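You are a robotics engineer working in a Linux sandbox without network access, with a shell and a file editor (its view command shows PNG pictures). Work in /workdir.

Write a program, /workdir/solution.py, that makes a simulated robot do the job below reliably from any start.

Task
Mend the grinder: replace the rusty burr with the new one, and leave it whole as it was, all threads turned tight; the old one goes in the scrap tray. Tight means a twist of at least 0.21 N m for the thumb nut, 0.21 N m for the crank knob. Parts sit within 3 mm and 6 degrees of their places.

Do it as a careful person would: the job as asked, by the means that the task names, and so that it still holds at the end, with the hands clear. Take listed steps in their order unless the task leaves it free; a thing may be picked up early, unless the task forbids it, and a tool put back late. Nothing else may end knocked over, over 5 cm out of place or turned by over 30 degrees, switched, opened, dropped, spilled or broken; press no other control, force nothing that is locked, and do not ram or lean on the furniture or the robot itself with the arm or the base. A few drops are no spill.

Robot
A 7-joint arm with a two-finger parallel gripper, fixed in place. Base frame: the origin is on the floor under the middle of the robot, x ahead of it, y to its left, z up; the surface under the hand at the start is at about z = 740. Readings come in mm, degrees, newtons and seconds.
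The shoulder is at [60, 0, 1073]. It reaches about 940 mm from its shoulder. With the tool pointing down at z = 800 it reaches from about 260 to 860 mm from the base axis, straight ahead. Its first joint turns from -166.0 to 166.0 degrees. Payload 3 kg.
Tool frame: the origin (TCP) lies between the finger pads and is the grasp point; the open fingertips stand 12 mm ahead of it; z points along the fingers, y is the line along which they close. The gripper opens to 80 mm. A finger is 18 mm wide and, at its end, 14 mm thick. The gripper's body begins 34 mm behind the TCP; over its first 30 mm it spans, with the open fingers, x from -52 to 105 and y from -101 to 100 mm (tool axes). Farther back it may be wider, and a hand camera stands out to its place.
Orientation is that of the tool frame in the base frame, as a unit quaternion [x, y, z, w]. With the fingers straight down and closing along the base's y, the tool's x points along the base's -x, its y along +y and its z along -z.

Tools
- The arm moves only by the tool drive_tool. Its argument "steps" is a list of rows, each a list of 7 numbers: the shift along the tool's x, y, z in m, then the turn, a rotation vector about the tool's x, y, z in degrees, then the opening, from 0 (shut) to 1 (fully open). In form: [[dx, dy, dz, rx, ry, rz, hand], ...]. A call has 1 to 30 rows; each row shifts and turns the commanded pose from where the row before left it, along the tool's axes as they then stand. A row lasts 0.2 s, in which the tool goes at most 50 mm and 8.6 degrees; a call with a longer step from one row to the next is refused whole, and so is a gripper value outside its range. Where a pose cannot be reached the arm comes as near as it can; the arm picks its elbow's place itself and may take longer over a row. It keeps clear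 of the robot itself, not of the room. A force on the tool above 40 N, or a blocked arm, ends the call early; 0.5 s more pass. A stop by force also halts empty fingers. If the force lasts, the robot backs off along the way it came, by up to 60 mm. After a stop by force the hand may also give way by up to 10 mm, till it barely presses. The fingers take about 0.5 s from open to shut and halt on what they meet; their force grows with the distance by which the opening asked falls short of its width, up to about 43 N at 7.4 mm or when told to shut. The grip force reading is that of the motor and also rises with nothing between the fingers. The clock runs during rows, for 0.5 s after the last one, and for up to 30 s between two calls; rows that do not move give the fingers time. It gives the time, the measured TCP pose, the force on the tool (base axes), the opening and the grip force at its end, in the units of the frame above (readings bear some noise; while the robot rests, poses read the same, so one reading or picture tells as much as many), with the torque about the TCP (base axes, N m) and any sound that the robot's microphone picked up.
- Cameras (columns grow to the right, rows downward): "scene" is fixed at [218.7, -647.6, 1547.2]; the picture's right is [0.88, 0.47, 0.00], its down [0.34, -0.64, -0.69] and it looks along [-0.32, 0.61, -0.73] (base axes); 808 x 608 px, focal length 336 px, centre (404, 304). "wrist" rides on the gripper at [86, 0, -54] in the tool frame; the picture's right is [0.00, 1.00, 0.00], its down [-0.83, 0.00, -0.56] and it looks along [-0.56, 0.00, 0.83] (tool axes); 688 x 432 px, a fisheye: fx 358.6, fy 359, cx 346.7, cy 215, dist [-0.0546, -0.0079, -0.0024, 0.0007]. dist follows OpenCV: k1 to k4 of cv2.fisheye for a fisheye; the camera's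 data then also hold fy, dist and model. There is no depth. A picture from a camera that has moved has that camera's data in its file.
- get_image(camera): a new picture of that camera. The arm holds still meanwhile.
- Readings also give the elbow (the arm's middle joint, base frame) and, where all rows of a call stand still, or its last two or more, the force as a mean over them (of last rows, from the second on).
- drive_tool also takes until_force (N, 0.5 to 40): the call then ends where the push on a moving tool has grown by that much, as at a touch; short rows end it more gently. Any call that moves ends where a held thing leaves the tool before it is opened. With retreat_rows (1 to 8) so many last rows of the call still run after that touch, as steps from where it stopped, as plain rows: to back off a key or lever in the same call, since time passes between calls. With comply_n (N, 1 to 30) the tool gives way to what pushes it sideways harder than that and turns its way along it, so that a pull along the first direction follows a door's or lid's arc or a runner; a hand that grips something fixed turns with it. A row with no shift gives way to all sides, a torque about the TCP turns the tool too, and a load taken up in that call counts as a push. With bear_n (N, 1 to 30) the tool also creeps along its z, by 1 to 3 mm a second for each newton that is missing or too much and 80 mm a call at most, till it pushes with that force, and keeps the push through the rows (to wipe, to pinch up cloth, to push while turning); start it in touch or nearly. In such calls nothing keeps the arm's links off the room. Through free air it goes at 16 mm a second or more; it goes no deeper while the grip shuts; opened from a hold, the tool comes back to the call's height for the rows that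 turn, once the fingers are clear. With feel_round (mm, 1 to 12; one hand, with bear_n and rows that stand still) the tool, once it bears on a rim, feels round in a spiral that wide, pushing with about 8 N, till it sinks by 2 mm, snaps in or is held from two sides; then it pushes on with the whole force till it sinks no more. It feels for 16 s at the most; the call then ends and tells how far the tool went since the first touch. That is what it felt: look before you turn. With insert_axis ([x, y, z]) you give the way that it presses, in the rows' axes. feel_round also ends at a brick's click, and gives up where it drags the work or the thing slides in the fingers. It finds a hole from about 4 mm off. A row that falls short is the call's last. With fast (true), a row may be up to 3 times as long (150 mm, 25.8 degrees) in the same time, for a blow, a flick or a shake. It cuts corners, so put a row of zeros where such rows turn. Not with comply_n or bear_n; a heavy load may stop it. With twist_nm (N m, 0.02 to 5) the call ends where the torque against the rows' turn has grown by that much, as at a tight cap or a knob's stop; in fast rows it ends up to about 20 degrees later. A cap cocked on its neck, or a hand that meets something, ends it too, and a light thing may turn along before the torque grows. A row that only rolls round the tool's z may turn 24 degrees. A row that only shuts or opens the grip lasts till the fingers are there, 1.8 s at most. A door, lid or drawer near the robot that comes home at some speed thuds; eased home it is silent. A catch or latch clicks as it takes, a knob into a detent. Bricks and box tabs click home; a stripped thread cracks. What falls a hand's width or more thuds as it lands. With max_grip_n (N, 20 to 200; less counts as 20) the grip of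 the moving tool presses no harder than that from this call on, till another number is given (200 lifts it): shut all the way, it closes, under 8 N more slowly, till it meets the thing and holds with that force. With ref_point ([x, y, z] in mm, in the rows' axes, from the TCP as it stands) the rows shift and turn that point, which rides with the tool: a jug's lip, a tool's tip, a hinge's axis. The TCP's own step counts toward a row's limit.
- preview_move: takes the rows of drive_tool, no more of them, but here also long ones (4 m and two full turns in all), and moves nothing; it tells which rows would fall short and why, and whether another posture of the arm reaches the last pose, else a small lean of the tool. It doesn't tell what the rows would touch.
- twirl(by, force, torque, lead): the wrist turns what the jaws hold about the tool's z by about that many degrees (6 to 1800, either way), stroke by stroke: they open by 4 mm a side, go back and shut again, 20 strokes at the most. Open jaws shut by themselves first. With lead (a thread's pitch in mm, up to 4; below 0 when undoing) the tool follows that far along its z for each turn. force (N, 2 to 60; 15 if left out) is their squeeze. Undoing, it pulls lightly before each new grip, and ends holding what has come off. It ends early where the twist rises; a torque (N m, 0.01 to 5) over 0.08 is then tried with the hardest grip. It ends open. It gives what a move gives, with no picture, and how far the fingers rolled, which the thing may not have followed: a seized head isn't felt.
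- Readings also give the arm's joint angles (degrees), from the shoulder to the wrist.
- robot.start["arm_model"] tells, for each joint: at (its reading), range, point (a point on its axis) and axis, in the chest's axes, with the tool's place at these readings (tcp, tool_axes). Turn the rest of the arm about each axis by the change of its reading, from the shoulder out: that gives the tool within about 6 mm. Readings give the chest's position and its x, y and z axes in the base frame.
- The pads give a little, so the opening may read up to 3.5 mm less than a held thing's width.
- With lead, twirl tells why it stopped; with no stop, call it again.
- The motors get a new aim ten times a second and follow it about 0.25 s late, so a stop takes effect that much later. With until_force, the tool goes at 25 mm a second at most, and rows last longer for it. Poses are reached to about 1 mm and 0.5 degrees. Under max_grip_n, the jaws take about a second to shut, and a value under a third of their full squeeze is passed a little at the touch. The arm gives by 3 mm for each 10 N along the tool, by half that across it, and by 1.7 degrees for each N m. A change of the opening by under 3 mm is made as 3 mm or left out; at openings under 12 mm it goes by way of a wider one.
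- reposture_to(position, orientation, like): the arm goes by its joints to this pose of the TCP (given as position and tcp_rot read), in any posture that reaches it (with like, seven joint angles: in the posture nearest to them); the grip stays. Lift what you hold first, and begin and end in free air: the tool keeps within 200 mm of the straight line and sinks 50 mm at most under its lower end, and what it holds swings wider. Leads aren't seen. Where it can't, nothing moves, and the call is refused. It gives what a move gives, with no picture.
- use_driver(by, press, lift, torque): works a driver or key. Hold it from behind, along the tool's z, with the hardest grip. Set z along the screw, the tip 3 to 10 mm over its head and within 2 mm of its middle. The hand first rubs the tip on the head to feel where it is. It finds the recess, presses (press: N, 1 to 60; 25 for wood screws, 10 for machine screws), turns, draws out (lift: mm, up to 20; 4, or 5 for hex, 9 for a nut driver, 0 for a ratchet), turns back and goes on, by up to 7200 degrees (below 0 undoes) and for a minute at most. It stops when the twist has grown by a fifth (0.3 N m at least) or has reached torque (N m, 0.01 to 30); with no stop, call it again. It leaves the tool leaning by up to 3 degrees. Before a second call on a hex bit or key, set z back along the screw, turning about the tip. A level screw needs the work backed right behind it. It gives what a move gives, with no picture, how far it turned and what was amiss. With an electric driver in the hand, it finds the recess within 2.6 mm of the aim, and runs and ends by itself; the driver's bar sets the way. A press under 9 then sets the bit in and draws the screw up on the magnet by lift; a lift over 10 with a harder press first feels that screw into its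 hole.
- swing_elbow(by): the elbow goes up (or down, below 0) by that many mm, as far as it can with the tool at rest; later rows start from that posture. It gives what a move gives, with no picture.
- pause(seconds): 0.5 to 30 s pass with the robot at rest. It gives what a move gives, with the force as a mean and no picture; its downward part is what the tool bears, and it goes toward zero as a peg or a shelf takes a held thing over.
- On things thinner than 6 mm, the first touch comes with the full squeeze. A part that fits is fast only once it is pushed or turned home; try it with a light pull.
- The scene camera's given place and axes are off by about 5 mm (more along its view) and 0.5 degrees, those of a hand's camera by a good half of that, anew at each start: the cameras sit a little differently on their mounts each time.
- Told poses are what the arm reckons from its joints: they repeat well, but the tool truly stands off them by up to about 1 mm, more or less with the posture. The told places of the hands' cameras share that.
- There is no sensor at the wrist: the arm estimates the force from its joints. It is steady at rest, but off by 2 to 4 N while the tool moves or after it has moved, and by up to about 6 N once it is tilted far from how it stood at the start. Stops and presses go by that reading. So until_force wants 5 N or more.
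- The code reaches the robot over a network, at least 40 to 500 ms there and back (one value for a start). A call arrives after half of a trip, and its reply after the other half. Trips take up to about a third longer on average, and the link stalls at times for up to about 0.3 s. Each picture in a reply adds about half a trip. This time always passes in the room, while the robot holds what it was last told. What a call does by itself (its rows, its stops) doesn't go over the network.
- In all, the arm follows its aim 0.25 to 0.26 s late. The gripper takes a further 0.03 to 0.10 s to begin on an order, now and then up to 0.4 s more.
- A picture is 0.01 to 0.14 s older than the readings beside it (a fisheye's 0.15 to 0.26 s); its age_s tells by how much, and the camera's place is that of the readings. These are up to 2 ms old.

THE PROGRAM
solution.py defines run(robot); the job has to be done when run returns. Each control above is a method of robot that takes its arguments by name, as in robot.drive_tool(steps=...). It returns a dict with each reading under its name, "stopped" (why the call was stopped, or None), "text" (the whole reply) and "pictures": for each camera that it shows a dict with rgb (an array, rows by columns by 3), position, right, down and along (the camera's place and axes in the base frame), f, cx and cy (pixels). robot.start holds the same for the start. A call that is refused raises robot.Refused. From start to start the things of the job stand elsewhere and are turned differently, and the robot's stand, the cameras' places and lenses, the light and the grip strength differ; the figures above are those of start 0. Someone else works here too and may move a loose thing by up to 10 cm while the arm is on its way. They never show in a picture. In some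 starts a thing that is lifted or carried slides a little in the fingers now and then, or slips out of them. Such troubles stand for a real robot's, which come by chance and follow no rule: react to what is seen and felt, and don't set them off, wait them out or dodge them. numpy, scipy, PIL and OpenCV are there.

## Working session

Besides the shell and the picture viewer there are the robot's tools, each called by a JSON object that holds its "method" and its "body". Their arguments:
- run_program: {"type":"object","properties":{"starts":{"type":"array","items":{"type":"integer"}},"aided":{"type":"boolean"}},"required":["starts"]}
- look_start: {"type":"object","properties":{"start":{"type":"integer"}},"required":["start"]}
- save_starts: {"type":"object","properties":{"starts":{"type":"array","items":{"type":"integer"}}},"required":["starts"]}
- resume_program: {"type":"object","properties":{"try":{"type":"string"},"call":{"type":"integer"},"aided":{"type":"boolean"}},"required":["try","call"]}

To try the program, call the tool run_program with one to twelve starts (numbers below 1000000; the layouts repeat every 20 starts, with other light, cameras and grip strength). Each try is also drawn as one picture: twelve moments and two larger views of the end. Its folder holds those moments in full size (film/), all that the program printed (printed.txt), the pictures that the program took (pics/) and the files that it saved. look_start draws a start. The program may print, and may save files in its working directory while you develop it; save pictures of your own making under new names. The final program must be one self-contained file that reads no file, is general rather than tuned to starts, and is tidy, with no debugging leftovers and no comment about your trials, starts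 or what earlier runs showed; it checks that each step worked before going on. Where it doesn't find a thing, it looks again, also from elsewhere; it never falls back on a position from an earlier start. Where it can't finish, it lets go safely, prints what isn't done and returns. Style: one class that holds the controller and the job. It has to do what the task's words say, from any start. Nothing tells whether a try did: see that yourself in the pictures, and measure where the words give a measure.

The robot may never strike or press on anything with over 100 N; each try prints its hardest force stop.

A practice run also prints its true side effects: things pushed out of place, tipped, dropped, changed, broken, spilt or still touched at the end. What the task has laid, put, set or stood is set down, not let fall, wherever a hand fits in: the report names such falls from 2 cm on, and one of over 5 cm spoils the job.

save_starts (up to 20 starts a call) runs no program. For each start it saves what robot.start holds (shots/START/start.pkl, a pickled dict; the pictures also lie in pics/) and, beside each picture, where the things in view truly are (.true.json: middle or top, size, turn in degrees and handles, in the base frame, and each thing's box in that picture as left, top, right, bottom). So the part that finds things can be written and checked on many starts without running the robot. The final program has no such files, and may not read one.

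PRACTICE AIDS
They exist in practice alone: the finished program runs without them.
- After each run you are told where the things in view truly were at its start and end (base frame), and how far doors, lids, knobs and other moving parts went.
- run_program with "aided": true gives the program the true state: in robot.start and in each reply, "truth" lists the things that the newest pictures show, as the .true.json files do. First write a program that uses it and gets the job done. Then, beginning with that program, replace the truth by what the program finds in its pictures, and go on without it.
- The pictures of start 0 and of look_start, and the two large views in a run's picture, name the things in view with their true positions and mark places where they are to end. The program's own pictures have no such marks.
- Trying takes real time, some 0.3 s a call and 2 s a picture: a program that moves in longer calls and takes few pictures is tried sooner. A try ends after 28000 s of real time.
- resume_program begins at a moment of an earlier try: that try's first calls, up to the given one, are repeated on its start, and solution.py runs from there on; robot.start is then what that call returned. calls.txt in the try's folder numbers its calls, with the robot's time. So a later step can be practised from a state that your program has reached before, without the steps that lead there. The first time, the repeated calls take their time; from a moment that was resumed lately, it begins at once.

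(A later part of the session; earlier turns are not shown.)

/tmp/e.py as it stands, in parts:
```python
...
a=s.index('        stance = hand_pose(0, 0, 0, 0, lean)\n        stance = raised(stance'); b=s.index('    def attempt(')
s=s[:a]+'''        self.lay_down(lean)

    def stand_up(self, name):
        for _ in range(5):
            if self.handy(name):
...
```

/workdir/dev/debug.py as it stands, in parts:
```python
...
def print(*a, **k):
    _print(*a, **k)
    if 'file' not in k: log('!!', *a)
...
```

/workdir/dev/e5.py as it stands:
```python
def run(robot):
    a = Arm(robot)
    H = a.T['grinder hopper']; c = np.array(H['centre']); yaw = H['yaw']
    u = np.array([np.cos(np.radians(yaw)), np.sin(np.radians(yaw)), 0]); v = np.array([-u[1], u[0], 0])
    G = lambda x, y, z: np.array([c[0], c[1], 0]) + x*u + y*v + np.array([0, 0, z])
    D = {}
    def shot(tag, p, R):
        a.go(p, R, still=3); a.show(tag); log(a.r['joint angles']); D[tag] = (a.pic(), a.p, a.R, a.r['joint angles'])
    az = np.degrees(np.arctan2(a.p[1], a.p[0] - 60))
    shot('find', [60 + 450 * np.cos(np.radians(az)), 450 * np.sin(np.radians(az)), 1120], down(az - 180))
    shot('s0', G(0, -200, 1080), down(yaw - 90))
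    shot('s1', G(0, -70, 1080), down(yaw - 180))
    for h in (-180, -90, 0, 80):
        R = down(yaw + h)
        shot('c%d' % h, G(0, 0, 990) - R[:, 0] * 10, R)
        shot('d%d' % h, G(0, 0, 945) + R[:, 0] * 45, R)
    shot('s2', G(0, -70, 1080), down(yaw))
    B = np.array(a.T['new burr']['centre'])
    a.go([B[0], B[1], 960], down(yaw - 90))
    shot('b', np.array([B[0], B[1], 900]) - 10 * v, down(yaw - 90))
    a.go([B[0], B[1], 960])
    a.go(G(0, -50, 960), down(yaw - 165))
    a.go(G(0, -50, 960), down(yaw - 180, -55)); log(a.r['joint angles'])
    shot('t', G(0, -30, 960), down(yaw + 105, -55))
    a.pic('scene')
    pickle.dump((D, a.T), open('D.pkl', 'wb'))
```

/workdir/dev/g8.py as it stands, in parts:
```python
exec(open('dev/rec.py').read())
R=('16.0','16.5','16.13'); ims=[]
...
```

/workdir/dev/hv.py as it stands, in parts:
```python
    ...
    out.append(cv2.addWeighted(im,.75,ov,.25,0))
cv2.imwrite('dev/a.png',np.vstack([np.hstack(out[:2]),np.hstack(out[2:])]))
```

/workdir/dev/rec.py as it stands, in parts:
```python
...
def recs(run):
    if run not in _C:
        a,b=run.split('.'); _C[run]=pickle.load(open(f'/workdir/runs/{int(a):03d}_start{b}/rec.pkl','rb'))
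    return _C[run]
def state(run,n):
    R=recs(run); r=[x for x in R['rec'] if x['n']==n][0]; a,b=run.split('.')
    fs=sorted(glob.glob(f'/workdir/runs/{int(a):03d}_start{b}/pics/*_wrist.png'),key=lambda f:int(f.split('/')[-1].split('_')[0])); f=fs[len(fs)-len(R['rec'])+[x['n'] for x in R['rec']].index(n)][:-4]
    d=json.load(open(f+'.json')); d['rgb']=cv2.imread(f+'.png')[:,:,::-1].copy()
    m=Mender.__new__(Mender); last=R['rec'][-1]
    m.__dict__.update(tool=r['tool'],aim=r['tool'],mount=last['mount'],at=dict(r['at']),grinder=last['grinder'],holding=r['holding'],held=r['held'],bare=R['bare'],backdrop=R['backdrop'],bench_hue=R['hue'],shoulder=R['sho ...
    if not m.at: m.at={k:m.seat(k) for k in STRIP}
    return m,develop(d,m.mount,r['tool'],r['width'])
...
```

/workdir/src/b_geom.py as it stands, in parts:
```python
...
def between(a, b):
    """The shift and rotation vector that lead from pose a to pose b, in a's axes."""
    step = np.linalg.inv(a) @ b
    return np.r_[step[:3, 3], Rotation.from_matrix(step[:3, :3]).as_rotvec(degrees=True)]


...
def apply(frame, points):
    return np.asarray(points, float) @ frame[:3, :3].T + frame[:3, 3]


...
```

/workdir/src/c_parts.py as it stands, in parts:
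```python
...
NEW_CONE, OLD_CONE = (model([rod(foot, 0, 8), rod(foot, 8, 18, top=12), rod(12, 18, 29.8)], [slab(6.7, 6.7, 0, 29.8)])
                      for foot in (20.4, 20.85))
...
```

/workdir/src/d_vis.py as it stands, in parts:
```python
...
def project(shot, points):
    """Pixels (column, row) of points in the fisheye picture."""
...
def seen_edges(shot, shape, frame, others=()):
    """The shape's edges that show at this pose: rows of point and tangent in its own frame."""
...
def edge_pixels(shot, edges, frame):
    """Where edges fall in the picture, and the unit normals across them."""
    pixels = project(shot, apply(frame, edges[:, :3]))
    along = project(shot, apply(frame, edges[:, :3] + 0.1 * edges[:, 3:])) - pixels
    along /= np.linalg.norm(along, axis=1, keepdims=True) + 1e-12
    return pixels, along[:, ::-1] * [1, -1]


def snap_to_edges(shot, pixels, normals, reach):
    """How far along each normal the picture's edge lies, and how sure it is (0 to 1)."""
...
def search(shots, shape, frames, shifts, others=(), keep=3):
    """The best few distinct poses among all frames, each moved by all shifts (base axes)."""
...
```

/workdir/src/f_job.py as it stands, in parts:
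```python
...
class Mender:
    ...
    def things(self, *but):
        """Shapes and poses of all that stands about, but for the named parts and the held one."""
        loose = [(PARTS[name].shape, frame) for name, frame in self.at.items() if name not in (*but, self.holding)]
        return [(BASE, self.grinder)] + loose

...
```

```bash
cd /workdir && cat dev/bundle.py | head -60; ls dev/bak; cat > dev/g28.py <<'E'
exec(open('dev/rec.py').read())
ims=[]
for run,n in (('33.71',231),('33.66',248),('33.73',270),('33.75',270),('33.63',230),('33.79',223)):
    m,s=state(run,n)
    F=m.at['new burr']; e=seen_edges(s,NEW_CONE,F,m.things('new burr'))
    px,nn=edge_pixels(s,e,apply_ if 0 else F); off,sure=snap_to_edges(s,px,nn,3)
    c=project(s,apply(F,[0,0,15])).astype(int); im=s.rgb.clip(0,255).astype(np.uint8)
    x0,y0=max(c[0]-100,0),max(c[1]-90,0); K=3
    crop=cv2.resize(im[y0:y0+180,x0:x0+200],None,fx=K,fy=K,interpolation=cv2.INTER_CUBIC)
    for p,o,w in zip(px,off,sure):
        g=w*np.exp(-(o/1.5)**4)
        cv2.circle(crop,tuple(((p-[x0,y0]+.5)*K).astype(int).tolist()),2,(0,255,0) if g>.5 else (255,0,0) if w>.5 else (0,0,255),-1)
    ims.append(cv2.resize(crop,(600,540)))
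cv2.imwrite('dev/a.png',np.vstack([np.hstack(ims[:3]),np.hstack(ims[3:])])[:,:,::-1])
E
python3 dev/g28.py
```

```text
exec(open('dev/core.py').read())
import pickle, time
def tagged(solids, bores=(), step=1.5, plain=()):
    body = Shape([*solids, *plain], bores, None)
    up = np.array([0.0, 0.0, 1.0]); around = np.radians(np.arange(7.5, 360, 15))[:, None, None]
    rows = []; names={}
    def gid(n): return names.setdefault(n,len(names))
    for s in [*solids, *bores]:
        for z in (s.z0, s.z1):
            points, normals = outline(s, z, step)
            filled = in_shape(body, points + 0.3 * (np.cos(around) * normals + np.sin(around) * up)).mean(0)
            crease = (abs(filled - 0.5) > 0.05) & (abs(filled - 0.5) < 0.45)
            if s.is_round: g=np.full(len(points),gid('rim r%.1f z%.1f @%g,%g'%(s.a if z==s.z0 else s.b,z,abs(s.x),abs(s.y))))
            else: g=np.where(normals[:,0]!=0,gid('x %.1f z%.1f @%g,%g'%(s.a,z,abs(s.x),abs(s.y))),gid('y %.1f z%.1f @%g,%g'%(s.b,z,abs(s.x),abs(s.y))))
            rows.append(np.c_[points, np.cross(up, normals), 0 * normals, g, normals, np.tile(np.sign([s.x,s.y]),(len(g),1))][crease])
    for s in (s for s in solids if s.is_round):
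        slope = (s.b - s.a) / (s.z1 - s.z0)
        for z in np.arange(s.z0 + step / 2, s.z1, step):
            points, normals = outline(s, z, (s.a + slope * (z - s.z0)) / 8)
            bare = ~in_shape(body, points + 0.3 * normals)
            g=np.full(len(points),gid('wall r%.1f-%.1f z%.1f-%.1f @%g,%g'%(s.a,s.b,s.z0,s.z1,abs(s.x),abs(s.y))))
            rows.append(np.c_[points, up + slope * normals, normals - slope * up, g, normals, np.tile(np.sign([s.x,s.y]),(len(g),1))][bare])
    return body._replace(edges=np.vstack(rows)), list(names)
def seen_full(shot, shape, frame):
    edges = shape.edges
    rays = apply(np.linalg.inv(frame), shot.camera[:3, 3]) - edges[:, :3]
    edges = edges[abs((rays * edges[:, 6:9]).sum(1)) < 0.063 * np.linalg.norm(rays, axis=1)]
    edges = edges[pick_pixels(shot.room, project(shot, apply(frame, edges[:, :3])))]
    return edges[~hidden(shot, apply(frame, edges[:, :3] + 0.2 * edges[:, 6:9]), shape, frame)]
STARTS=(0,1,3,4,5,9,11,13,16,17,18,19)
def dataset(st):
    D,T=pickle.load(open(f'runs/015_start{st}/D.pkl','rb'))
    S={}
    for k,(pic,p,R,q) in D.items():
        tool=np.eye(4); tool[:3,:3]=R; tool[:3,3]=p; S[k]=develop(pic,np.eye(4),tool,80)
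    return S,T,pose(*T['grinder hopper']['centre'][:2],740,rz=T['grinder hopper']['yaw'])
def mounted(s,m): return s._replace(camera=s.camera@pose(*m))
def calib(shots,shape,G,reaches=(8,6,4,2.5,2)):
    x=np.zeros(10)
    fr=lambda x: G@pose(*x[6:9],rz=x[9])
    for i,reach in enumerate(reaches):
        if i in(0,2): E=[seen_full(mounted(s,x[:6]),shape,fr(x)) for s in shots]
        M=[match_edges(mounted(s,x[:6]),e[:,:6],fr(x),reach) for s,e in zip(shots,E)]
        f=lambda x: np.concatenate([x/[3,3,3,.4,.4,.4,9,9,9,5]]+[misfit(mounted(s,x[:6]),m,fr(x),reach) for s,m in zip(shots,M)])
        x=least_squares(f,x,method='lm').x
    return x,fr(x),E,M
def bundle(shape,names,tags,starts=STARTS,prior=3):
    n=len(names); H=np.zeros((4*n,4*n)); b=np.zeros(4*n); W=np.zeros(n); N=np.zeros(n); Q=np.zeros(n); out={}
    for st in starts:
        S,T,G=dataset(st); shots=[S[t] for t in tags]
        x,F,E,M=calib(shots,shape,G); out[st]=(x,F)
        A=[];B=[];R=[]
        for s,e,m in zip(shots,E,M):
            err=lambda mx,fr,d=0: ((project(mounted(s,mx),apply(fr,e[:,:3]+d))-m[1])*m[2]).sum(1)
            r=err(x[:6],F); w=np.sqrt(m[3]/(1+(r/0.7)**2))
            a=[(err(x[:6]+0.01*np.eye(6)[i],F)-r)/0.01 for i in range(6)]+[(err(x[:6],F@pose(*0.01*np.eye(6)[i]))-r)/0.01 for i in(0,1,2,5)]
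            g=e[:,9].astype(int); Bm=np.zeros((len(e),4*n)); k=np.arange(len(e))
            for j,d in enumerate((e[:,10:13],np.array([0,0,1.]),e[:,13:14]*[1,0,0],e[:,14:15]*[0,1,0])): Bm[k,4*g+j]=(err(x[:6],F,0.01*d)-r)/0.01
            A.append(np.array(a).T*w[:,None]);B.append(Bm*w[:,None]);R.append(r*w)
            np.add.at(W,g,w*w); np.add.at(N,g,1); np.add.at(Q,g,(r*w)**2)
src_032
```

View /workdir/dev/a.png

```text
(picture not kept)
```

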